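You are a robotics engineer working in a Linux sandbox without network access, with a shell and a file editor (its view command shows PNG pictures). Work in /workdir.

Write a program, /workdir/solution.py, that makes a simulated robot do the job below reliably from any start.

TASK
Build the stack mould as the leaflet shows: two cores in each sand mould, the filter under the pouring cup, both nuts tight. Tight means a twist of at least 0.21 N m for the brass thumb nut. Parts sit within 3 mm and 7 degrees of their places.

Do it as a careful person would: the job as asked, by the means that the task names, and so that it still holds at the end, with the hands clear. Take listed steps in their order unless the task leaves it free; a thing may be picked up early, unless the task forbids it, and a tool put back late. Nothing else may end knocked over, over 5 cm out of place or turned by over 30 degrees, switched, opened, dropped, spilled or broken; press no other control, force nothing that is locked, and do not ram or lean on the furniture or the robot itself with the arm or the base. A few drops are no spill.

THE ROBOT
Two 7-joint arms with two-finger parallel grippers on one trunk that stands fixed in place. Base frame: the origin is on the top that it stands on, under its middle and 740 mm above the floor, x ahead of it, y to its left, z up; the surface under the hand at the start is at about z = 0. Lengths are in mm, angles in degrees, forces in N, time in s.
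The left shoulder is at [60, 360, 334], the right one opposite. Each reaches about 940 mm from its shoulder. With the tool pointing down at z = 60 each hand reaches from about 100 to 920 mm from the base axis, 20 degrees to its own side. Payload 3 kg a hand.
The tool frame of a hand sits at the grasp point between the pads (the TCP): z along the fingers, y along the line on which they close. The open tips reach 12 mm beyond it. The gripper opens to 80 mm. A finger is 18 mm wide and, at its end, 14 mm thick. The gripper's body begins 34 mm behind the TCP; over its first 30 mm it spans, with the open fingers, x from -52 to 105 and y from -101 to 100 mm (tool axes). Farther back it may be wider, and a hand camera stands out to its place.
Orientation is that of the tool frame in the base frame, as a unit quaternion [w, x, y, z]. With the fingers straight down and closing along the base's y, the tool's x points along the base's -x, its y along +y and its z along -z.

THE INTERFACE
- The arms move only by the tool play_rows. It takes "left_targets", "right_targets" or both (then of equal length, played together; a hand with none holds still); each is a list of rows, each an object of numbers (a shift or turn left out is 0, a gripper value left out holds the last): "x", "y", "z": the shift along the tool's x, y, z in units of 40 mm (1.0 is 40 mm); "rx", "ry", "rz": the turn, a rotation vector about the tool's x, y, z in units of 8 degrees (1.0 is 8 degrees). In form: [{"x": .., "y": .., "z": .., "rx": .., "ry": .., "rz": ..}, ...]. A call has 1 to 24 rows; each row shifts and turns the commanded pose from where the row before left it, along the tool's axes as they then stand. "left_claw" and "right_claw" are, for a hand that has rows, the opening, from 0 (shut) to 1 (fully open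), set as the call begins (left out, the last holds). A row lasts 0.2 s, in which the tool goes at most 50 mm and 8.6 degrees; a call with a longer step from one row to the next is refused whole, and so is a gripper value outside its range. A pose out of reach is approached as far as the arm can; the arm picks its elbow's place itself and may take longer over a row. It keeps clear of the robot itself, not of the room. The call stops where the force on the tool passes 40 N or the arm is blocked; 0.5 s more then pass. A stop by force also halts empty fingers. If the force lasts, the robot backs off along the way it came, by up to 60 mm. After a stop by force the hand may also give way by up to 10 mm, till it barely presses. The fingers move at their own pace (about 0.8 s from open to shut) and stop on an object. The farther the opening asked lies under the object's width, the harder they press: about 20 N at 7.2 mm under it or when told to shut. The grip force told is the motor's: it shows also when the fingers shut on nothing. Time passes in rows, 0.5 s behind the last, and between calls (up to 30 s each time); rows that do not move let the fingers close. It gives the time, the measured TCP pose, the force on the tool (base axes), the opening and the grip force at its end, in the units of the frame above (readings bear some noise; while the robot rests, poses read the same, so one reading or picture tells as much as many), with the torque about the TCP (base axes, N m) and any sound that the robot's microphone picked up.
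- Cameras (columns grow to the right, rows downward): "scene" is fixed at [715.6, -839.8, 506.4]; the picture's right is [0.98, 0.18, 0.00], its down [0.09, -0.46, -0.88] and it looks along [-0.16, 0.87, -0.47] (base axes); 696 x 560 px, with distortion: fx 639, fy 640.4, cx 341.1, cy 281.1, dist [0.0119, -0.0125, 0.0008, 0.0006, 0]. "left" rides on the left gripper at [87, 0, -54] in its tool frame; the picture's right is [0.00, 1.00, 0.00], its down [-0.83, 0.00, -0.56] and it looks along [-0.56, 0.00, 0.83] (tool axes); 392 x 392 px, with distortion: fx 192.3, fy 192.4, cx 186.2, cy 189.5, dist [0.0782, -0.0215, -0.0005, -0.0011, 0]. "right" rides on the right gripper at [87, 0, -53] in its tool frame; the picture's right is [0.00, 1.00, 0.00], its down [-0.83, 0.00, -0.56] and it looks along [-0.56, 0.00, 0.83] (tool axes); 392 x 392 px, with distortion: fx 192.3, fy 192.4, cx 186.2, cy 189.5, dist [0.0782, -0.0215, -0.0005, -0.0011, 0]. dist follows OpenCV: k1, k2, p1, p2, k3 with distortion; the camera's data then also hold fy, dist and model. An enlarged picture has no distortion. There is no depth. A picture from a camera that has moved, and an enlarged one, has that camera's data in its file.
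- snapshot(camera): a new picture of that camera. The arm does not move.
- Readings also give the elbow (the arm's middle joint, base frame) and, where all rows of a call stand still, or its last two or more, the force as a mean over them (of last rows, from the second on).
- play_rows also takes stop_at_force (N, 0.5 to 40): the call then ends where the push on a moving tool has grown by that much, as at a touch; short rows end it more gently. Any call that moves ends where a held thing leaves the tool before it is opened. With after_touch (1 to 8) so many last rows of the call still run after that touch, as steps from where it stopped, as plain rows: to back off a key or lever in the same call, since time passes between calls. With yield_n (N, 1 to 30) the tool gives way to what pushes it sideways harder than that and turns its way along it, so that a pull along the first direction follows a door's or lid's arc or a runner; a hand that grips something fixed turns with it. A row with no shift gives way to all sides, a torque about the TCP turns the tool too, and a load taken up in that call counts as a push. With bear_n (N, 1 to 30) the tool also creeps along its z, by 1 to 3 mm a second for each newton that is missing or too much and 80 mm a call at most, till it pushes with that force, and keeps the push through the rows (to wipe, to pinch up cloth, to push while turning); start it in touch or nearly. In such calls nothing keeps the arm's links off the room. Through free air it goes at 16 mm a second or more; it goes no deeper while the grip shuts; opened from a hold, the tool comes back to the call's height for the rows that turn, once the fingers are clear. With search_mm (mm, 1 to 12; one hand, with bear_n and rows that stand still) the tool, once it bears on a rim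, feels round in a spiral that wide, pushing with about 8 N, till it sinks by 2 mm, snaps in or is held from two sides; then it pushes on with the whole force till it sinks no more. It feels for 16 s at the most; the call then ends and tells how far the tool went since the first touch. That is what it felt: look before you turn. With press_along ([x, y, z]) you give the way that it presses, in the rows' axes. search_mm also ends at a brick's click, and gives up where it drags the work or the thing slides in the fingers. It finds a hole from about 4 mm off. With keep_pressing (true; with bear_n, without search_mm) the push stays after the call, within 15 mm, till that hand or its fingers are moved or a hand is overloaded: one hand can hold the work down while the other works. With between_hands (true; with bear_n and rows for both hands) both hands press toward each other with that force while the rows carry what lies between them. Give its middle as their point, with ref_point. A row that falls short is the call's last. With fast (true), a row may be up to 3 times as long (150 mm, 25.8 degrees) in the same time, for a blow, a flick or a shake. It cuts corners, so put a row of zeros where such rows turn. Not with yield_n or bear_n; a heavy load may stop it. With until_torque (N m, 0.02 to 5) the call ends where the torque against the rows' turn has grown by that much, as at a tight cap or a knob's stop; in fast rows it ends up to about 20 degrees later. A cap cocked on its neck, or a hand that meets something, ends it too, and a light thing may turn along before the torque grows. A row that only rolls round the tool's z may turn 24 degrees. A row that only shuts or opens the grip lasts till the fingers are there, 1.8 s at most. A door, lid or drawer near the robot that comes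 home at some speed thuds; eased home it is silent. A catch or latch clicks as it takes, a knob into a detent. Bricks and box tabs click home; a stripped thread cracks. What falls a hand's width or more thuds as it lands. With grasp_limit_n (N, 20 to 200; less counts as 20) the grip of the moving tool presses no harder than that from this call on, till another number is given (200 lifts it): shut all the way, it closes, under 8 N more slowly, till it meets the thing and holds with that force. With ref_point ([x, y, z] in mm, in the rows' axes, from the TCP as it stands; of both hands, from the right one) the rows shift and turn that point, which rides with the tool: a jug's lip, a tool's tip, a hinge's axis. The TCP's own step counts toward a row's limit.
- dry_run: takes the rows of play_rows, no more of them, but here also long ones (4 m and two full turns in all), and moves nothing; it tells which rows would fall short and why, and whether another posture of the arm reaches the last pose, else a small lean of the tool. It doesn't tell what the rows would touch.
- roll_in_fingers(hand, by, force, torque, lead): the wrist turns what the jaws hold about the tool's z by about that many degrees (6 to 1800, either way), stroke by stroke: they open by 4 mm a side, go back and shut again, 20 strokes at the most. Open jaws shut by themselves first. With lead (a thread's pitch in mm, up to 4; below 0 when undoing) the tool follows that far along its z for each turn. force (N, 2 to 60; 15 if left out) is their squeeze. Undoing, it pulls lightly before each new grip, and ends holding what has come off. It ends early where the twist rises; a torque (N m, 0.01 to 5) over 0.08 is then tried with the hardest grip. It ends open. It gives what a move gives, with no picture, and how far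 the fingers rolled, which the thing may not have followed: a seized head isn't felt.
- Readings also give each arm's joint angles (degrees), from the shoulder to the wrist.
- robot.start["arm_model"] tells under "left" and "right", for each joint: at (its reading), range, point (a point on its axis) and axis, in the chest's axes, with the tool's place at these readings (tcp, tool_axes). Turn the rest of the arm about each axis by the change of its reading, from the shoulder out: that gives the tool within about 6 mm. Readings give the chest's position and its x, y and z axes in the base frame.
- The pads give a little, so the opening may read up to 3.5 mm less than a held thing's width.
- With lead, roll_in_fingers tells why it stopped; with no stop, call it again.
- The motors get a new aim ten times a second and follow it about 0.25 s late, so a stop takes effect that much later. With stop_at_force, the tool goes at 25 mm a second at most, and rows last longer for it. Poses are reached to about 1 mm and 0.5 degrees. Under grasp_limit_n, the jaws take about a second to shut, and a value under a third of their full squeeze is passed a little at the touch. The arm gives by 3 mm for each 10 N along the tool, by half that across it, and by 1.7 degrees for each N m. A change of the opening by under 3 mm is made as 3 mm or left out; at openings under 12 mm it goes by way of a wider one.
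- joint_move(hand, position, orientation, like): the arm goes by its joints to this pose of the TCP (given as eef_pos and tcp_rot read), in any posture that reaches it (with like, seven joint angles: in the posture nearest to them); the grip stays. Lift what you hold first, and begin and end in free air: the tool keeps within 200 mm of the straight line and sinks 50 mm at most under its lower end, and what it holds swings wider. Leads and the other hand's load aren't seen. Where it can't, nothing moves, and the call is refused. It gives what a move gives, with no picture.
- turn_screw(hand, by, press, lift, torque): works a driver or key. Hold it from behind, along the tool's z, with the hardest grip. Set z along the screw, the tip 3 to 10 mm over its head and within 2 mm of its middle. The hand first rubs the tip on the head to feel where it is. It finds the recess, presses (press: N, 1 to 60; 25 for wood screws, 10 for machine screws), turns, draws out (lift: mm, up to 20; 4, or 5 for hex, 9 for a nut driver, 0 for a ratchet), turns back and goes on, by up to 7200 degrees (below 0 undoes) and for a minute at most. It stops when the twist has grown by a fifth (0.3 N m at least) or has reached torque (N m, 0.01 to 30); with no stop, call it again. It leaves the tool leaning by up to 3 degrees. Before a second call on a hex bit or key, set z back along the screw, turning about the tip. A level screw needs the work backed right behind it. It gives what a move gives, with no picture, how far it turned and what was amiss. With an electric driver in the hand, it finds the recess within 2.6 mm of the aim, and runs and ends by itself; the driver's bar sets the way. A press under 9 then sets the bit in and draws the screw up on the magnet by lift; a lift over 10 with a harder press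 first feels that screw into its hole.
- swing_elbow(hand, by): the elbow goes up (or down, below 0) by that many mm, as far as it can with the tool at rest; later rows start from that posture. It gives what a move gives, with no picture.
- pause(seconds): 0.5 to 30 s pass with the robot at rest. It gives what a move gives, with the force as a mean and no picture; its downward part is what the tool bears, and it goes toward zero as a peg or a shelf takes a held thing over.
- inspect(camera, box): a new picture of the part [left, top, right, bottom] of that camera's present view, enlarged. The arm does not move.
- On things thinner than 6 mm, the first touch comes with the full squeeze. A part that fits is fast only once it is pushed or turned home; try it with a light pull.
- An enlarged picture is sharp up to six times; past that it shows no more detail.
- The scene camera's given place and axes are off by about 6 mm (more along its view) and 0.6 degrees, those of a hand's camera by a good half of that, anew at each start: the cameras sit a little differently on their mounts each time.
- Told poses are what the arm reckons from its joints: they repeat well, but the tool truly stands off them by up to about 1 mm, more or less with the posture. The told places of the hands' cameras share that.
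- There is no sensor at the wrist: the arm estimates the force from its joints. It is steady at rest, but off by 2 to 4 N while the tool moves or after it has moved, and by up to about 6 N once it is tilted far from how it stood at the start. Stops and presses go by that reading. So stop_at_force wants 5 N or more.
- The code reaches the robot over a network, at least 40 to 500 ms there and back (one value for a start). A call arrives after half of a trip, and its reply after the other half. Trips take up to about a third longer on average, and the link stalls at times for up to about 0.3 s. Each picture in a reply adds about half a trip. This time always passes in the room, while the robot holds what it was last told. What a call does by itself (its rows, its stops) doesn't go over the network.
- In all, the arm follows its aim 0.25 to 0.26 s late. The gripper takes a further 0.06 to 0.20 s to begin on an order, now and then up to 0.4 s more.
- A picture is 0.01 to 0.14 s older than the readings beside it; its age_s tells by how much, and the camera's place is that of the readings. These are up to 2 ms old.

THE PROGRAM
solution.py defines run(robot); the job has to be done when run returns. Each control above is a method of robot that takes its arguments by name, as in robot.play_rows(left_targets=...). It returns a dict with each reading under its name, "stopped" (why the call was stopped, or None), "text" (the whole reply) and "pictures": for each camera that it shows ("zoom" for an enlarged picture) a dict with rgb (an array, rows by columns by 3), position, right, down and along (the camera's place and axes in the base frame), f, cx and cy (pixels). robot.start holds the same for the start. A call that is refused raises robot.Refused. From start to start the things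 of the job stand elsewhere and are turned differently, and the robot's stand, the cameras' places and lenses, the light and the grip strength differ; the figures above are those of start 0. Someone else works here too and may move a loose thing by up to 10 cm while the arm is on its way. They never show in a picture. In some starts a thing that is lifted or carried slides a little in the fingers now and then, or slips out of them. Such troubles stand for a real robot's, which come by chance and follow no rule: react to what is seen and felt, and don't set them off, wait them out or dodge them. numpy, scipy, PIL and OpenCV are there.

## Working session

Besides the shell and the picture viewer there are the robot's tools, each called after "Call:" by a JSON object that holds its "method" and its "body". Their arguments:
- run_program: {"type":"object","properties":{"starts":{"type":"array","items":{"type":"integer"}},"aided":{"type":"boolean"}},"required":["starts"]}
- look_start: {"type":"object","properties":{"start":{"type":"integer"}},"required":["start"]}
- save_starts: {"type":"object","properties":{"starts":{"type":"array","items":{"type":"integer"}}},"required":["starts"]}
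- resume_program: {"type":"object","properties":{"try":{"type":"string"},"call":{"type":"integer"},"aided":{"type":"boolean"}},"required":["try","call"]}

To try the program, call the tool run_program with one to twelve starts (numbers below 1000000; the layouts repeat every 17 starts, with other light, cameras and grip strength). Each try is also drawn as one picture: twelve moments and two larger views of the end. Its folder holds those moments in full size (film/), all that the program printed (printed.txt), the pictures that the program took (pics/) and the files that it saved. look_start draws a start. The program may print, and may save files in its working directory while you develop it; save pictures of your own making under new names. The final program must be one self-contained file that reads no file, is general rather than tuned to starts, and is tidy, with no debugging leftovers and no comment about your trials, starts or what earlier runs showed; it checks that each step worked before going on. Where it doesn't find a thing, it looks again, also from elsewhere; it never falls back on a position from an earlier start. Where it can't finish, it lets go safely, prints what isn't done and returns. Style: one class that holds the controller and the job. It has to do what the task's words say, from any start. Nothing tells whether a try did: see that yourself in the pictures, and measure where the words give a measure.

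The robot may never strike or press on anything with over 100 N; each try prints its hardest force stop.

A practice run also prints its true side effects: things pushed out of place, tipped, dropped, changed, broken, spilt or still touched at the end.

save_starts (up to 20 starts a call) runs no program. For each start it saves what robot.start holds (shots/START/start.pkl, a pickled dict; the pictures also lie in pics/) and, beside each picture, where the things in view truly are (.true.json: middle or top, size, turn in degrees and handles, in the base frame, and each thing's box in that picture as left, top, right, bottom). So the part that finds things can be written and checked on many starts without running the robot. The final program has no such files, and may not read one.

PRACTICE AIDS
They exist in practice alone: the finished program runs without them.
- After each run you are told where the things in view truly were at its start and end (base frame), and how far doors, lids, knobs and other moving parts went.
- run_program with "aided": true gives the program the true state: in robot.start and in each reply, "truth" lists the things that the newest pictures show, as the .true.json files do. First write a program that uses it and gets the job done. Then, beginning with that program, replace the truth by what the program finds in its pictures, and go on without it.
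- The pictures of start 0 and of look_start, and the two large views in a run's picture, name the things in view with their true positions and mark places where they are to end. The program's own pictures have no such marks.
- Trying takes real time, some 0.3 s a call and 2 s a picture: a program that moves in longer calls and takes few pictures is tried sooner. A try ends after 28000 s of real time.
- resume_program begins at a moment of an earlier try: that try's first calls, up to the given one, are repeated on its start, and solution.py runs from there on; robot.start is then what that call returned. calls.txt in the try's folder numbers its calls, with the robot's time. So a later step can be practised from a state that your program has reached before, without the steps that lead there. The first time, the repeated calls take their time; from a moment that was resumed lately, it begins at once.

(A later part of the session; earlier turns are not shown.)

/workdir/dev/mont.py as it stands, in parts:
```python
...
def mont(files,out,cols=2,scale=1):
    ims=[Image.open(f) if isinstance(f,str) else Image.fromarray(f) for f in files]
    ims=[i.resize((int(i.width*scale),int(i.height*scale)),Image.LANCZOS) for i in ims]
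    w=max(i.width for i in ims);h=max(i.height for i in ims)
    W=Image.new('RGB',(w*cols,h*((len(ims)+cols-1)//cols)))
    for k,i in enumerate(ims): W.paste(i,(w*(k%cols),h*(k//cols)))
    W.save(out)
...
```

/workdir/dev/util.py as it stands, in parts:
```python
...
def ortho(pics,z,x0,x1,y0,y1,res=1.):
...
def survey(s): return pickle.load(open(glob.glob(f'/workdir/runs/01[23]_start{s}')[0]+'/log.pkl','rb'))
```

View /workdir/m1.png

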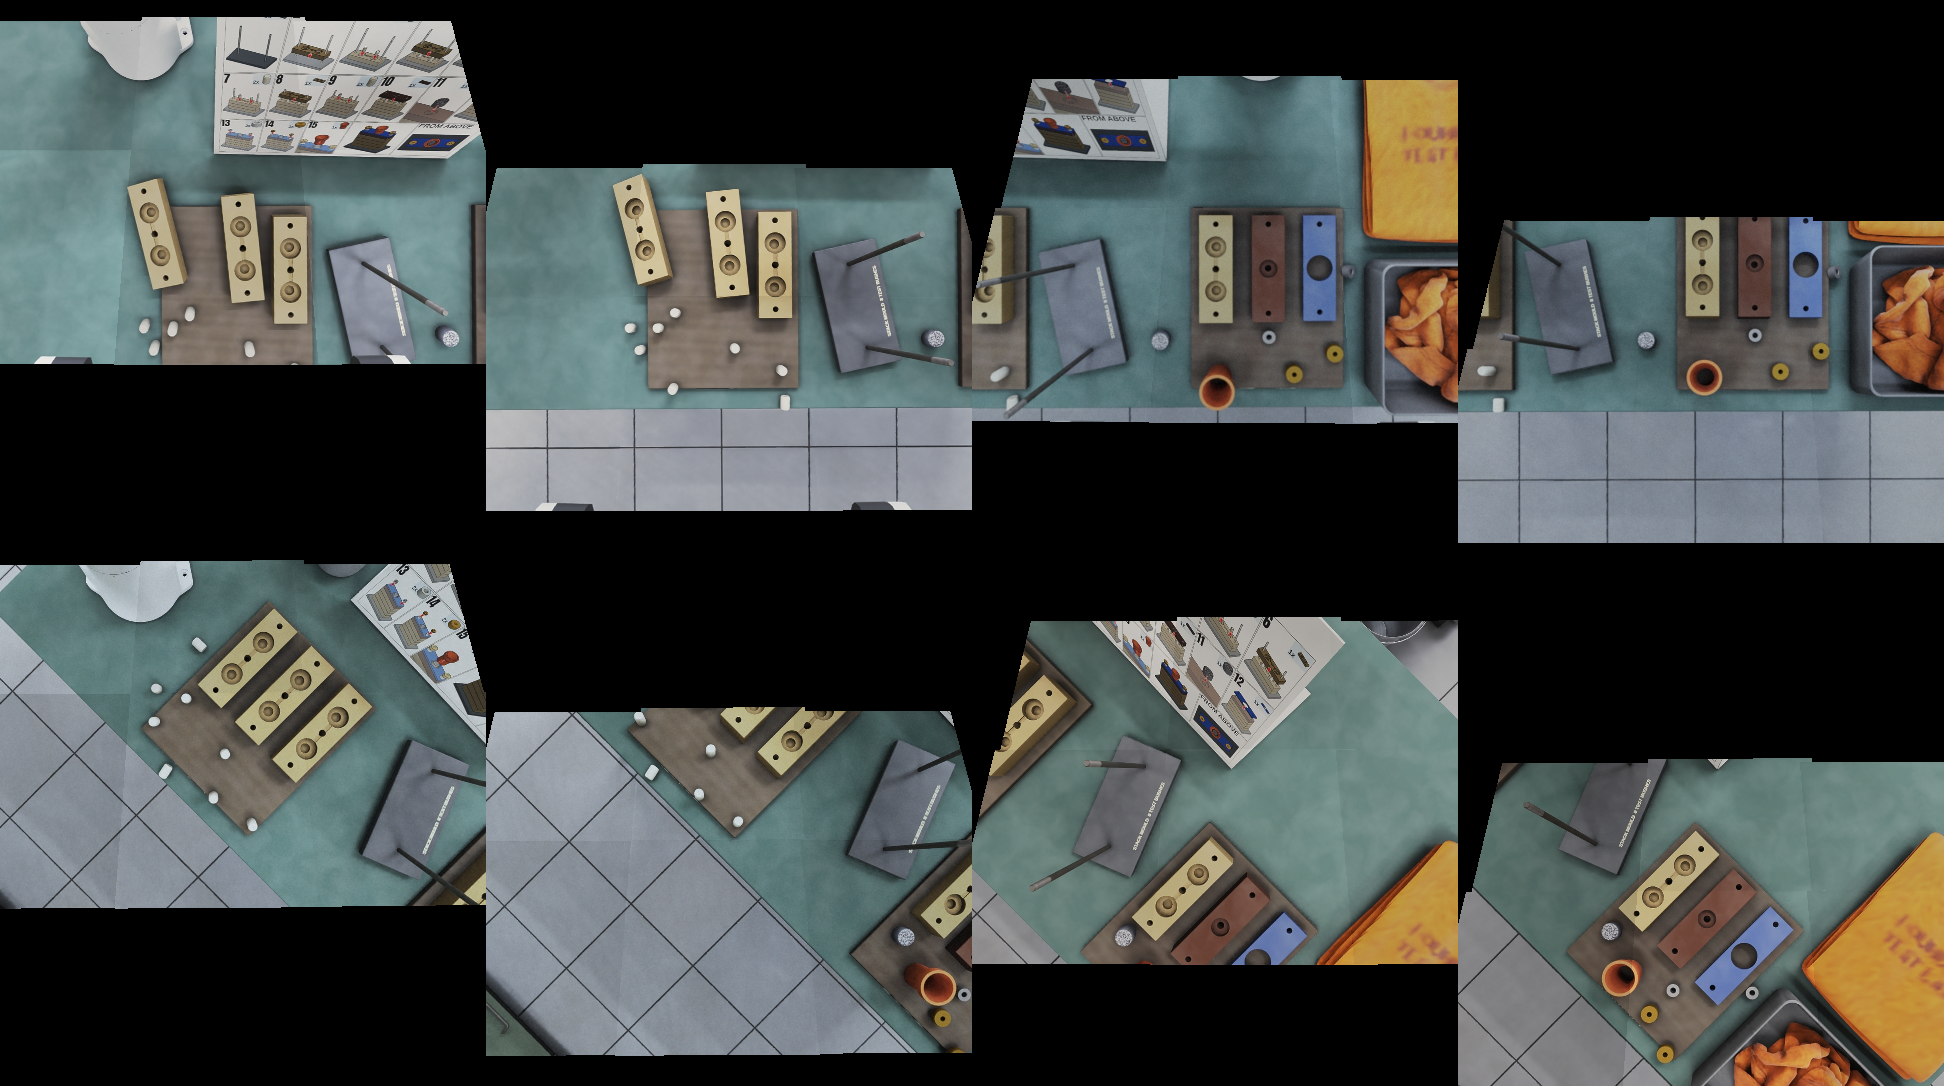

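```bash
cd /workdir; ls; ls dev runs; cat dev/base.py
```

```text
dev
lay.py
m1.png
m2.png
pics
runs
shots
solution.py
start0
dev:
base.py
e1.py
e2.py
e3.py
e4.py
e5.py
e6.py
e7.py
mont.py
showlog.py
util.py

runs:
002_start2
003_start7
004_start0
005_start7
006_start2
007_start2
008_start7
009_start7
010_start7
011_start7
012_start17
012_start18
012_start19
012_start20
012_start21
012_start22
012_start23
012_start24
012_start25
013_start26
013_start27
013_start28
013_start29
013_start30
013_start31
013_start32
013_start33
import numpy as np, time, pickle
from scipy.spatial.transform import Rotation as Rot
DOWN=np.diag([-1.,1.,-1.])
def Rz(a): return Rot.from_euler('z',a,degrees=True).as_matrix()
def Ry(a): return Rot.from_euler('y',a,degrees=True).as_matrix()
def Rx(a): return Rot.from_euler('x',a,degrees=True).as_matrix()
def q2R(q): return Rot.from_quat([q[1],q[2],q[3],q[0]]).as_matrix()
def R2q(R):
    q=Rot.from_matrix(R).as_quat(); return [float(q[3]),float(q[0]),float(q[1]),float(q[2])]
class B:
    def __init__(s,robot):
        s.r=robot; s.last=robot.start; s.log=[]; s.cmd={h:s.pose(h) for h in('left','right')}; s.quiet=False
    def pose(s,h): return np.array(s.last[h+'_eef_pos'],float), q2R(s.last[h+'_tcp_rot'])
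    def rows(s,p0,R0,p1,R1,step=45,turn=8):
        rv=Rot.from_matrix(R0.T@R1).as_rotvec()
        n=max(1,int(np.ceil(max(np.linalg.norm(p1-p0)/step,np.degrees(np.linalg.norm(rv))/turn))))
        out=[];R=R0
        for i in range(n):
            d=R.T@(p1-p0)/n/40; w=np.degrees(rv)/n/8
            out.append(dict(zip(['x','y','z','rx','ry','rz'],map(float,np.r_[d,w]))))
            R=R@Rot.from_rotvec(rv/n).as_matrix()
        return out
    def go(s,h,p,R=None,claw=None,step=45,turn=8,hold=0,**kw):
        p0,R0=s.cmd[h]
        if R is None: R=R0
        p=np.array(p,float)
        rows=s.rows(p0,R0,p,R,step,turn)+[{'x':0}]*hold
        while rows:
            a={h+'_targets':rows[:24]}; rows=rows[24:]
            if claw is not None: a[h+'_claw']=claw
            t=time.time()
            s.last=s.r.play_rows(**a,**kw)
            p1,R1=s.pose(h)
            if not s.quiet or s.last['stopped']: print(h[0],p.round(1),'err',(p1-p).round(1),'rot',np.degrees(Rot.from_matrix(R.T@R1).as_rotvec()).round(2),'F',s.last[h+'_contact_force'],'M',s.last[h+'_moment'],'w',s.last[h+'_grip_width'],s.last[h+'_gripper_force'],'STOP' if s.last['stopped'] else '','t',s.last['t'])
            if s.last['stopped']: break
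        s.cmd[h]=s.pose(h) if s.last['stopped'] else (p,R)
        return s.last
    def zoom(s,cam,box,tag=None):
        t=time.time()
        W,H=(696,560) if cam=='scene' else (392,392)
        box=np.clip(box,0,[W,H,W,H])
        r=s.r.inspect(camera=cam,box=[float(b) for b in box]); p=r['pictures']['zoom']
        s.keep(p,tag); return p
    def snap(s,cam,tag=None):
        t=time.time()
        r=s.r.snapshot(camera=cam); p=r['pictures'][cam]
        s.keep(p,tag); return p
    def keep(s,p,tag):
        s.log.append(dict(tag=tag,pic=p,last={k:v for k,v in s.last.items() if k not in('pictures',)}))
    def save(s): pickle.dump(s.log,open('log.pkl','wb'))
def proj(c,P):
    P=np.asarray(P,float)-c['position']
    x=P@c['right'];y=P@c['down'];z=P@c['along']
    return np.stack([c['f']*x/z+c['cx'],c.get('fy',c['f'])*y/z+c['cy']],-1)
CAMP=np.array([87.,0,-54]); 
def campose(C,yaw=0,pitch=0):
    # camera at C, looking down, pitched forward by pitch
    R=Rz(yaw)@Ry(34-pitch)@DOWN
    return np.array(C,float)-R@CAMP,R
def zoomat(b,h,P,half,tag):
    p,R=b.pose(h); c0=b.r.start['pictures'][h]
    p0=np.array(b.r.start[h+'_eef_pos']);R0=q2R(b.r.start[h+'_tcp_rot'])
    T=R@R0.T
    c=dict(c0,position=p+T@(c0['position']-p0),right=T@c0['right'],down=T@c0['down'],along=T@c0['along'])
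    u=proj(c,P); d=(np.array(P)-c['position'])@c['along']; s=max(20,half*c['f']/d)
    u=np.clip(u,s,391-s)
    return b.zoom(h,[u[0]-s,u[1]-s,u[0]+s,u[1]+s],tag)

def truth(b,name,near,cam='scene'):
    T=[t for t in b.r.snapshot(camera=cam)['truth'] if t['name']==name]
    t=min(T,key=lambda t:np.linalg.norm(np.array(t['centre'])-near)); print('TRUE',name,t['centre'],t['yaw'],t['tilt'],t['foot_top_z']); return t
def show(b,h,tag=''):
    l=b.last; print(tag,l[h+'_eef_pos'],l[h+'_tcp_rot'],'F',l[h+'_contact_force'],'M',l[h+'_moment'],l[h+'_grip_width'],l[h+'_gripper_force'],l['t'])
```

```bash
cd /workdir; cat dev/e6.py; cat dev/e7.py; cat dev/util.py; cat dev/mont.py; cat dev/showlog.py; cat lay.py
```

```text
def run(robot):
    b=B(robot); h='right'
    C=np.array([453,66,0.]); Y=Rz(-12); b.quiet=True
    def mould(y,level):
        R=Ry(12)@DOWN
        off=np.array([-37,21.8,5.8])
        P=np.array([465,y,38])+off
        b.go(h,P+[0,0,150],R,claw=26/80)
        b.go(h,P+[0,0,15],R,hold=1)
        b.go(h,P,R,step=5)
        b.go(h,P,R,claw=0,hold=4)
        b.go(h,P+[0,0,200],R,step=25)
        T=C+Y@(off+[0.8,0,0])
        b.go(h,T+[0,0,240],Y@R,step=25,hold=2)
        b.zoom(h,[40,60,330,350],'above')
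        truth(b,'sand mould',C+[0,0,226])
        b.quiet=False
        b.go(h,T+[0,0,205],Y@R,step=4,stop_at_force=6)
        b.go(h,T+[0,0,level+25],Y@R,step=10,stop_at_force=10)
        b.quiet=True
        p=b.cmd[h][0]
        b.go(h,p,claw=22/80,hold=3)
        b.go(h,p+[0,0,200])
        truth(b,'sand mould',C+[0,0,level+14]); truth(b,'mould stack base',C)
    def core(p,sg,level):
        R=Ry(14)@DOWN
        P=np.array(p)+[0,0,12+5.]
        b.go(h,[P[0],P[1],230],R,claw=30/80)
        b.go(h,P+[0,0,40],R); P=np.array(truth(b,'white core',p)['centre'])+[0,0,17]
        b.go(h,P+[0,0,20],R); b.go(h,P,R,step=10)
        b.go(h,P,R,claw=0,hold=4,grasp_limit_n=200); show(b,h,'core')
        b.go(h,[P[0],P[1],230],R)
        truth(b,'white core',[P[0],P[1],215])
        T=C+Y@[sg*37,0,0]; Q=Rz(-12+(35 if sg<0 else 180-35))@R
        b.go(h,T+[0,0,230],Q)
        b.go(h,T+[0,0,level+45],Q,step=25,hold=2)
        b.zoom(h,[110,160,270,320],'core')
        b.quiet=False
        b.go(h,T+[0,0,level+5],Q,step=2,stop_at_force=6)
        b.quiet=True
        p=b.cmd[h][0]
        b.go(h,p,claw=28/80,hold=3)
        b.go(h,p+[0,0,30]); b.zoom(h,[110,130,270,290],'core2')
        b.go(h,[p[0],p[1],230])
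        truth(b,'white core',T+[0,0,level])
    mould(-278,17)
    core([609,-169,22],-1,45)
    core([613,-321,22],1,45)
    mould(-102,45)
    b.save()
def both(b,T):
    rows={h:b.rows(*b.cmd[h],*T[h]) for h in T}
    n=max(len(r) for r in rows.values())
    b.last=b.r.play_rows(**{h+'_targets':r+[{'x':0}]*(n+1-len(r)) for h,r in rows.items()})
    b.cmd.update(T)
    print([np.round(b.pose(h)[0]-T[h][0]).tolist() for h in T],b.last['stopped'])
def run(robot):
    b=B(robot); tr={}
    for k,(xr,yr,xl,yl) in enumerate([(300,-230,400,330),(600,-200,700,300)]):
        both(b,{'right':campose([xr,yr,520],pitch=15),'left':campose([xl,yl,520],pitch=15)})
        for h in ('right','left'):
            b.snap(h,f'{h}{k}')
            for j in range(2):
                for i in range(3):
                    b.zoom(h,[i*128,j*120,i*128+136,j*120+136],f'{h}{k}_{j}{i}')
    b.log.append(dict(tag='truth',truth=robot.start.get('truth'),start={k:v for k,v in robot.start.items()}))
    b.save()
import pickle,numpy as np,cv2,glob,sys
sys.path.insert(0,'/workdir/dev')
from mont import mont
def ortho(pics,z,x0,x1,y0,y1,res=1.):
    X,Y=np.meshgrid(np.arange(x0,x1,res),np.arange(y0,y1,res),indexing='ij')
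    out=np.zeros(X.shape+(3,),np.uint8)
    for c in pics:
        P=np.stack([X,Y,np.full_like(X,z)],-1)-c['position']
        d=P@c['along'];u=(c['f']*(P@c['right'])/d+c['cx']).astype('f');v=(c['f']*(P@c['down'])/d+c['cy']).astype('f')
        m=(u>=0)&(u<=391)&(v>=0)&(v<=391)&(d>0)
        out[m]=cv2.remap(c['rgb'],u,v,cv2.INTER_LINEAR)[m]
    return out
def survey(s): return pickle.load(open(glob.glob(f'/workdir/runs/01[23]_start{s}')[0]+'/log.pkl','rb'))
import sys
from PIL import Image
def mont(files,out,cols=2,scale=1):
    ims=[Image.open(f) if isinstance(f,str) else Image.fromarray(f) for f in files]
    ims=[i.resize((int(i.width*scale),int(i.height*scale)),Image.LANCZOS) for i in ims]
    w=max(i.width for i in ims);h=max(i.height for i in ims)
    W=Image.new('RGB',(w*cols,h*((len(ims)+cols-1)//cols)))
    for k,i in enumerate(ims): W.paste(i,(w*(k%cols),h*(k//cols)))
    W.save(out)
if __name__=='__main__':
    mont(sys.argv[4:],sys.argv[1],int(sys.argv[2]),float(sys.argv[3]))
import pickle,sys
sys.path.insert(0,'/workdir/dev')
from mont import mont
L=pickle.load(open(sys.argv[1]+'/log.pkl','rb'))
tags=sys.argv[4:]
mont([e['pic']['rgb'] for e in L if not tags or e['tag'] in tags],'/workdir/m1.png',int(sys.argv[2]),float(sys.argv[3]))
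print([e['tag'] for e in L if not tags or e['tag'] in tags])
import json,sys,pickle
for s in range(17):
    things={}
    seen=[]
    for c in ['scene','left','right']:
        for t in json.load(open(f'shots/{s}/pics/000_{c}.true.json'))['things']:
            k=(t['name'],tuple(t['centre']))
            things[k]=t
    st=pickle.load(open(f'shots/{s}/start.pkl','rb'))
    print('== start',s, st['left_eef_pos'],st['right_eef_pos'],st['pictures']['scene']['position'],st['chest position'])
    for k,t in sorted(things.items()):
        print('  ',t['name'],t['centre'],t['size'] if s==0 or t['name'][:5] not in('white','sand ','mould','brown','blue ','foam ') else '', 'yaw',t['yaw'],'tilt',t['tilt'], {a:b for a,b in t.items() if a not in('name','centre','size','yaw','tilt','box','foot_top_z')} or '')
```

View /workdir/start0/pics/000_scene.png

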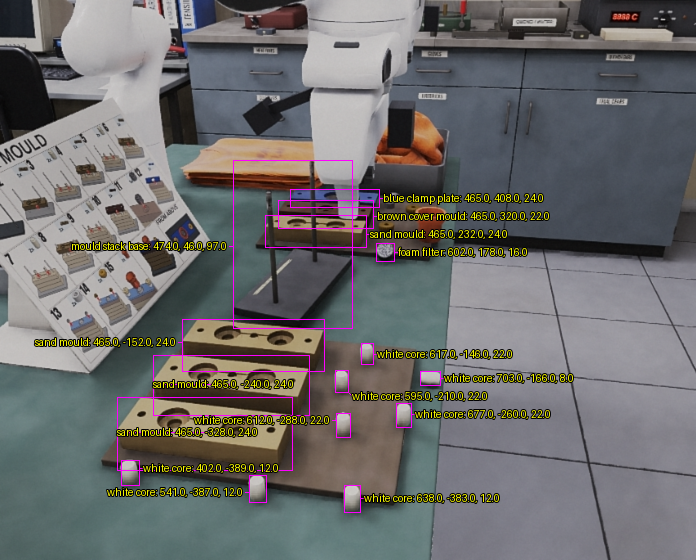

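```bash
cd /workdir; python lay.py | head -60; python - <<'E'
import pickle
st=pickle.load(open('shots/0/start.pkl','rb'))
print(st.keys()); print(st['arm_model']); print(st['text'][:1500] if 'text' in st else '')
print({k:v for k,v in st['pictures']['right'].items() if k!='rgb'})
E
```

```text
== start 0 [616.7, 241.1, 329.6] [620.4, -245.4, 289.5] [ 715.6 -839.8  506.4] [0.1, 0.1, 334.0]
   blue clamp plate [465.0, 408.0, 24.0] [180.0, 56.0, 8.0] yaw 180.0 tilt 0 
   brown cover mould [465.0, 320.0, 22.0] [180.0, 56.0, 24.0] yaw 180.0 tilt 0 
   foam filter [602.0, 178.0, 16.0] [30.0, 30.0, 18.0] yaw 100.0 tilt 39 
   mould stack base [474.0, 46.0, 97.0] [220.0, 110.0, 194.0] yaw -101.0 tilt 0 
   sand mould [465.0, -328.0, 24.0] [180.0, 56.0, 28.0] yaw -180.0 tilt 0 
   sand mould [465.0, -240.0, 24.0] [180.0, 56.0, 28.0] yaw -180.0 tilt 0 
   sand mould [465.0, -152.0, 24.0] [180.0, 56.0, 28.0] yaw -180.0 tilt 0 
   sand mould [465.0, 232.0, 24.0] [180.0, 56.0, 28.0] yaw 180.0 tilt 0 
   white core [402.0, -389.0, 12.0] [16.0, 16.0, 24.0] yaw 56.0 tilt 0 
   white core [541.0, -387.0, 12.0] [16.0, 16.0, 24.0] yaw -53.0 tilt 0 
   white core [595.0, -210.0, 22.0] [16.0, 16.0, 24.0] yaw 90.0 tilt 0 
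   white core [612.0, -288.0, 22.0] [16.0, 16.0, 24.0] yaw -148.0 tilt 0 
   white core [617.0, -146.0, 22.0] [16.0, 16.0, 24.0] yaw 127.0 tilt 0 
   white core [638.0, -383.0, 12.0] [16.0, 16.0, 24.0] yaw -55.0 tilt 0 
   white core [677.0, -260.0, 22.0] [16.0, 16.0, 24.0] yaw -73.0 tilt 0 
   white core [703.0, -166.0, 8.0] [16.0, 16.0, 24.0] yaw 92.0 tilt 90 
== start 1 [558.7, 253.4, 336.3] [637.6, -240.9, 258.1] [ 557.  -523.7 1401.9] [-0.1, 0.2, 333.9]
   blue clamp plate [723.0, 348.0, 24.0]  yaw 135.0 tilt 0 
   brown cover mould [661.0, 286.0, 22.0]  yaw 135.0 tilt 0 
   foam filter [585.0, 53.0, 9.0]  yaw 63.0 tilt 0 
   mould stack base [414.0, 74.0, 97.0]  yaw 126.0 tilt 0 
   sand mould [265.0, -110.0, 24.0]  yaw 135.0 tilt 0 
   sand mould [309.0, -14.0, 24.0]  yaw -50.0 tilt 0 
   sand mould [599.0, 224.0, 24.0]  yaw 135.0 tilt 0 
   spacer collar [783.0, 228.0, 16.0] [22.0, 22.0, 12.0] yaw 45.0 tilt 0 
   white core [210.0, -278.0, 8.0]  yaw 134.0 tilt 90 
   white core [267.0, -318.0, 12.0]  yaw -63.0 tilt 0 
   white core [284.0, -219.0, 22.0]  yaw 110.0 tilt 0 
   white core [322.0, -272.0, 22.0]  yaw -170.0 tilt 0 
   white core [392.0, -299.0, 12.0]  yaw 110.0 tilt 0 
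   white core [428.0, -163.0, 22.0]  yaw -92.0 tilt 0 
   white core [449.0, -221.0, 22.0]  yaw -26.0 tilt 0 
   white core [497.0, -210.0, 8.0]  yaw -134.0 tilt 90 
== start 2 [483.4, 348.2, 311.8] [528.2, -185.2, 285.4] [1102.2 -743.5  371.3] [0.1, -0.0, 333.9]
   blue clamp plate [465.0, 458.0, 24.0]  yaw -180.0 tilt 0 
   brown cover mould [465.0, 370.0, 22.0]  yaw -180.0 tilt 0 
   foam filter [605.0, 149.0, 9.0]  yaw -164.0 tilt 0 
   mould stack base [447.0, 91.0, 97.0]  yaw 108.0 tilt 0 
   sand mould [429.0, -333.0, 23.0]  yaw 49.0 tilt 6 
   sand mould [465.0, -190.0, 24.0]  yaw -180.0 tilt 0 
   sand mould [465.0, -102.0, 24.0]  yaw -180.0 tilt 0 
   sand mould [465.0, 282.0, 24.0]  yaw -180.0 tilt 0 
   white core [577.0, -347.0, 12.0]  yaw -15.0 tilt 0 
   white core [580.0, -117.0, 22.0]  yaw -12.0 tilt 0 
   white core [593.0, -305.0, 22.0]  yaw 163.0 tilt 0 
   white core [610.0, -203.0, 22.0]  yaw 147.0 tilt 0 
   white core [647.0, -220.0, 22.0]  yaw 90.0 tilt 0 
   white core [692.0, -58.0, 8.0]  yaw -93.0 tilt 90 
   white core [698.0, -243.0, 8.0]  yaw 89.0 tilt 90 
   white core [701.0, -114.0, 8.0]  yaw -88.0 tilt 90 
== start 3 [621.0, 305.6, 316.4] [499.2, -204.0, 287.5] [1079.6 -632.   661.3] [0.0, 0.1, 333.9]
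   blue clamp plate [446.0, 396.0, 24.0]  yaw -177.0 tilt 0 
   brown cover mould [450.0, 309.0, 22.0]  yaw -177.0 tilt 0 
   foam filter [585.0, 215.0, 19.0]  yaw 93.0 tilt 0 
   mould stack base [451.0, 49.0, 97.0]  yaw 162.0 tilt 0 
   sand mould [422.0, -151.0, 24.0]  yaw -166.0 tilt 0 
   sand mould [440.0, -352.0, 24.0]  yaw 166.0 tilt 0 
   sand mould [455.0, 221.0, 24.0]  yaw -177.0 tilt 0 
   sand mould [465.0, -240.0, 24.0]  yaw -180.0 tilt 0 
dict_keys(['stopped', 'text', 't', 'left_eef_pos', 'left_tcp_rot', 'left_contact_force', 'left_moment', 'left_grip_width', 'left_gripper_force', 'left_joint angles', 'left_elbow', 'right_eef_pos', 'right_tcp_rot', 'right_contact_force', 'right_moment', 'right_grip_width', 'right_gripper_force', 'right_joint angles', 'right_elbow', 'chest position', 'chest axes', 'pictures', 'arm_model'])
{'left': {'at': [7.54, 3.84, 4.64, 114.12, -0.44, 62.05, 12.33], 'range': [[-164.0, 164.0], [-99.0, 99.0], [-164.0, 164.0], [6.0, 174.0], [-164.0, 164.0], [-33.0, 179.0], [-209.0, 119.0]], 'point': [[60.0, 360.0, 0.0], [60.0, 360.0, 0.0], [81.0, 357.2, 315.3], [161.4, 339.8, 309.8], [530.7, 259.6, 202.7], [530.7, 259.6, 202.7], [616.7, 240.8, 95.7]], 'axis': [[0.0, 0.0, -1.0], [0.1313, 0.9913, 0.0], [-0.0663, 0.0088, -0.9978], [0.2109, 0.9775, -0.0054], [-0.863, 0.1888, 0.4687], [0.2144, 0.9767, 0.0014], [-0.0003, -0.0014, 1.0]], 'slides': [False, False, False, False, False, False, False], 'tcp': [616.7, 241.0, -4.3], 'tool_axes': [[-1.0, 0.001, -0.0003], [0.001, 1.0, 0.0014], [0.0003, 0.0014, -1.0]]}, 'right': {'at': [6.45, 6.47, 5.26, 116.93, -0.76, 56.49, 12.03], 'range': [[-164.0, 164.0], [-99.0, 99.0], [-164.0, 164.0], [6.0, 174.0], [-164.0, 164.0], [-33.0, 179.0], [-209.0, 119.0]], 'point': [[60.0, -360.0, 0.0], [60.0, -360.0, 0.0],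 [95.4, -356.0, 314.0], [175.7, -339.3, 304.8], [533.9, -263.8, 162.4], [533.9, -263.8, 162.4], [620.2, -245.4, 55.6]], 'axis': [[0.0, 0.0, 1.0], [-0.1124, 0.9937, 0.0], [0.112, 0.0127, 0.9936], [-0.2024, 0.9793, 0.0103], [0.8167, 0.1746, -0.55], [-0.2095, 0.9778, -0.0008], [0.0025, -0.0002, -1.0]], 'slides': [False, False, False, False, False, False, False], 'tcp': [620.4, -245.4, -44.4], 'tool_axes': [[-1.0, -0.001, -0.0025], [-0.001, 1.0, -0.0002], [0.0025, -0.0002, -1.0]]}}
t: 0.0
left_eef_pos: [616.7, 241.1, 329.6]
left_tcp_rot: [0.0, 0.001, 1.0, 0.001]
left_contact_force: [0.0, 0.0, 0.0]
left_moment: [0.0, 0.0, 0.0]
left_grip_width: 79.9
left_gripper_force: 0.1
left_joint angles: [7.5, 3.8, 4.6, 114.1, -0.4, 62.0, 12.3]
left_elbow: [160.9, 340.0, 644.0]
right_eef_pos: [620.4, -245.4, 289.5]
right_tcp_rot: [0.001, -0.001, 1.0, 0.0]
right_contact_force: [0.0, 0.0, 0.0]
right_moment: [0.0, 0.0, 0.0]
right_grip_width: 79.9
right_gripper_force: 0.0
right_joint angles: [6.5, 6.5, 5.3, 116.9, -0.8, 56.5, 12.0]
right_elbow: [176.0, -338.9, 639.1]
chest position: [0.1, 0.1, 334.0]
chest axes: [[1.0, 0.0, 0.0], [0.0, 1.0, 0.0], [0.0, 0.0, 1.0]]
{'position': array([ 533.3, -245.6,  343.5]), 'right': array([-4.e-04,  1.e+00,  3.e-04]), 'down': array([8.255e-01, 3.000e-04, 5.644e-01]), 'along': array([ 5.644e-01,  4.000e-04, -8.255e-01]), 'f': 192.3, 'cx': 186.2, 'cy': 189.5, 'fy': 192.4, 'dist': array([ 0.0782, -0.0215, -0.0005, -0.0011,  0.    ]), 'model': 'radial', 'age_s': 0.101}Traceback (most recent call last):
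  File "/workdir/lay.py", line 12, in <module>
    print('  ',t['name'],t['centre'],t['size'] if s==0 or t['name'][:5] not in('white','sand ','mould','brown','blue ','foam ') else '', 'yaw',t['yaw'],'tilt',t['tilt'], {a:b for a,b in t.items() if a not in('name','centre','size','yaw','tilt','box','foot_top_z')} or '')
    ~~~~~^^^^^^^^^^^^^^^^^^^^^^^^^^^^^^^^^^^^^^^^^^^^^^^^^^^^^^^^^^^^^^^^^^^^^^^^^^^^^^^^^^^^^^^^^^^^^^^^^^^^^^^^^^^^^^^^^^^^^^^^^^^^^^^^^^^^^^^^^^^^^^^^^^^^^^^^^^^^^^^^^^^^^^^^^^^^^^^^^^^^^^^^^^^^^^^^^^^^^^^^^^^^^^^^^^^^^^^^^^^^^^^^^^^^^^^^^^^^^^^^^^^^^^^^^^^^^^^^^^^^^^
BrokenPipeError: [Errno 32] Broken pipe
```

```bash
cd /workdir; python lay.py > /tmp/lay.txt; awk '/== start 3 /,/== start 4 /' /tmp/lay.txt;  awk '/== start 7 /,/== start 8 /' /tmp/lay.txt;  awk '/== start 12 /,/== start 13 /' /tmp/lay.txt; cat runs/011_start7/calls.txt | tail -20; ls runs/011_start7
```

```text
== start 3 [621.0, 305.6, 316.4] [499.2, -204.0, 287.5] [1079.6 -632.   661.3] [0.0, 0.1, 333.9]
   blue clamp plate [446.0, 396.0, 24.0]  yaw -177.0 tilt 0 
   brown cover mould [450.0, 309.0, 22.0]  yaw -177.0 tilt 0 
   foam filter [585.0, 215.0, 19.0]  yaw 93.0 tilt 0 
   mould stack base [451.0, 49.0, 97.0]  yaw 162.0 tilt 0 
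   sand mould [422.0, -151.0, 24.0]  yaw -166.0 tilt 0 
   sand mould [440.0, -352.0, 24.0]  yaw 166.0 tilt 0 
   sand mould [455.0, 221.0, 24.0]  yaw -177.0 tilt 0 
   sand mould [465.0, -240.0, 24.0]  yaw -180.0 tilt 0 
   white core [587.0, -405.0, 12.0]  yaw -54.0 tilt 0 
   white core [595.0, -210.0, 22.0]  yaw 90.0 tilt 0 
   white core [626.0, -242.0, 22.0]  yaw 174.0 tilt 0 
   white core [627.0, -320.0, 22.0]  yaw 146.0 tilt 0 
   white core [636.0, -282.0, 22.0]  yaw -67.0 tilt 0 
   white core [641.0, -132.0, 22.0]  yaw 38.0 tilt 0 
   white core [650.0, -93.0, 12.0]  yaw -6.0 tilt 0 
   white core [671.0, -269.0, 22.0]  yaw -115.0 tilt 0 
== start 4 [530.9, 411.9, 280.4] [607.7, -128.3, 291.3] [ 852.8   45.2 1077.6] [-0.1, -0.0, 334.1]
== start 7 [483.4, 302.4, 335.0] [543.3, -136.3, 292.0] [ 783.7  128.  1119.7] [-0.1, 0.0, 334.2]
   blue clamp plate [465.0, 458.0, 24.0]  yaw 180.0 tilt 0 
   brown cover mould [465.0, 370.0, 22.0]  yaw 180.0 tilt 0 
   foam filter [595.0, 270.0, 19.0]  yaw 90.0 tilt 0 
   mould stack base [453.0, 66.0, 97.0]  yaw -12.0 tilt 0 
   sand mould [465.0, -278.0, 24.0]  yaw -180.0 tilt 0 
   sand mould [465.0, -190.0, 24.0]  yaw -180.0 tilt 0 
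   sand mould [465.0, -102.0, 24.0]  yaw -180.0 tilt 0 
   sand mould [465.0, 282.0, 24.0]  yaw 180.0 tilt 0 
   white core [574.0, -337.0, 12.0]  yaw 48.0 tilt 0 
   white core [589.0, -268.0, 22.0]  yaw 29.0 tilt 0 
   white core [604.0, -223.0, 22.0]  yaw 91.0 tilt 0 
   white core [609.0, -169.0, 22.0]  yaw -155.0 tilt 0 
   white core [613.0, -321.0, 22.0]  yaw -120.0 tilt 0 
   white core [644.0, -110.0, 22.0]  yaw 94.0 tilt 0 
   white core [653.0, -71.0, 22.0]  yaw 113.0 tilt 0 
   white core [689.0, -115.0, 12.0]  yaw -147.0 tilt 0 
== start 8 [513.7, 335.4, 314.4] [522.2, -120.3, 317.8] [1291.9 -793.8  892.3] [0.2, 0.2, 333.9]
== start 12 [506.9, 345.2, 334.2] [647.6, -261.9, 279.7] [ 844.2 -763.4 1118.6] [-0.0, 0.1, 334.1]
   blue clamp plate [465.0, 458.0, 24.0]  yaw 180.0 tilt 0 
   brown cover mould [465.0, 370.0, 22.0]  yaw 180.0 tilt 0 
   foam filter [590.0, 141.0, 9.0]  yaw -103.0 tilt 0 
   mould stack base [405.0, 122.0, 97.0]  yaw -2.0 tilt 0 
   sand mould [465.0, -278.0, 24.0]  yaw -180.0 tilt 0 
   sand mould [465.0, -190.0, 24.0]  yaw -180.0 tilt 0 
   sand mould [465.0, -102.0, 24.0]  yaw -180.0 tilt 0 
   sand mould [465.0, 282.0, 24.0]  yaw 180.0 tilt 0 
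   white core [525.0, -337.0, 12.0]  yaw 75.0 tilt 0 
   white core [595.0, -160.0, 22.0]  yaw 90.0 tilt 0 
   white core [602.0, -334.0, 12.0]  yaw 66.0 tilt 0 
   white core [635.0, -340.0, 12.0]  yaw -24.0 tilt 0 
   white core [635.0, -72.0, 22.0]  yaw 154.0 tilt 0 
   white core [643.0, -283.0, 22.0]  yaw 174.0 tilt 0 
   white core [673.0, -341.0, 12.0]  yaw -91.0 tilt 0 
   white core [688.0, -249.0, 12.0]  yaw -149.0 tilt 0 
== start 13 [538.5, 401.7, 254.9] [610.8, -115.9, 334.0] [  577.7 -1008.5   973.8] [-0.1, -0.0, 333.9]
43 67.3 s play_rows
44 68.8 s play_rows
45 69.7 s play_rows
46 69.8 s inspect
47 71.2 s play_rows
48 71.2 s snapshot
49 75.2 s play_rows
50 76.5 s play_rows
51 77.7 s play_rows
52 79.6 s play_rows
53 81.8 s play_rows
54 84.3 s play_rows
55 84.4 s inspect
56 84.4 s snapshot
57 86.8 s play_rows
58 92.7 s play_rows
59 94.7 s play_rows
60 96.2 s play_rows
61 96.2 s snapshot
62 96.3 s snapshot
calls.txt
film
film.png
log.pkl
pics
printed.txt
solution.py
```

```bash
cd /workdir; cat > /tmp/o.py <<'E'
import sys; sys.path.insert(0,'dev')
from util import *
ims=[]
for s in (20,24,29):
    L=survey(s)
    pics=[e['pic'] for e in L if '_' in e['tag']]
    o=ortho(pics,15,150,900,-520,640,1.)
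    ims.append(o[::-1,::-1].copy())
mont(ims,'m1.png',1,0.75)
E
python /tmp/o.py
```

```text
(no output)
```

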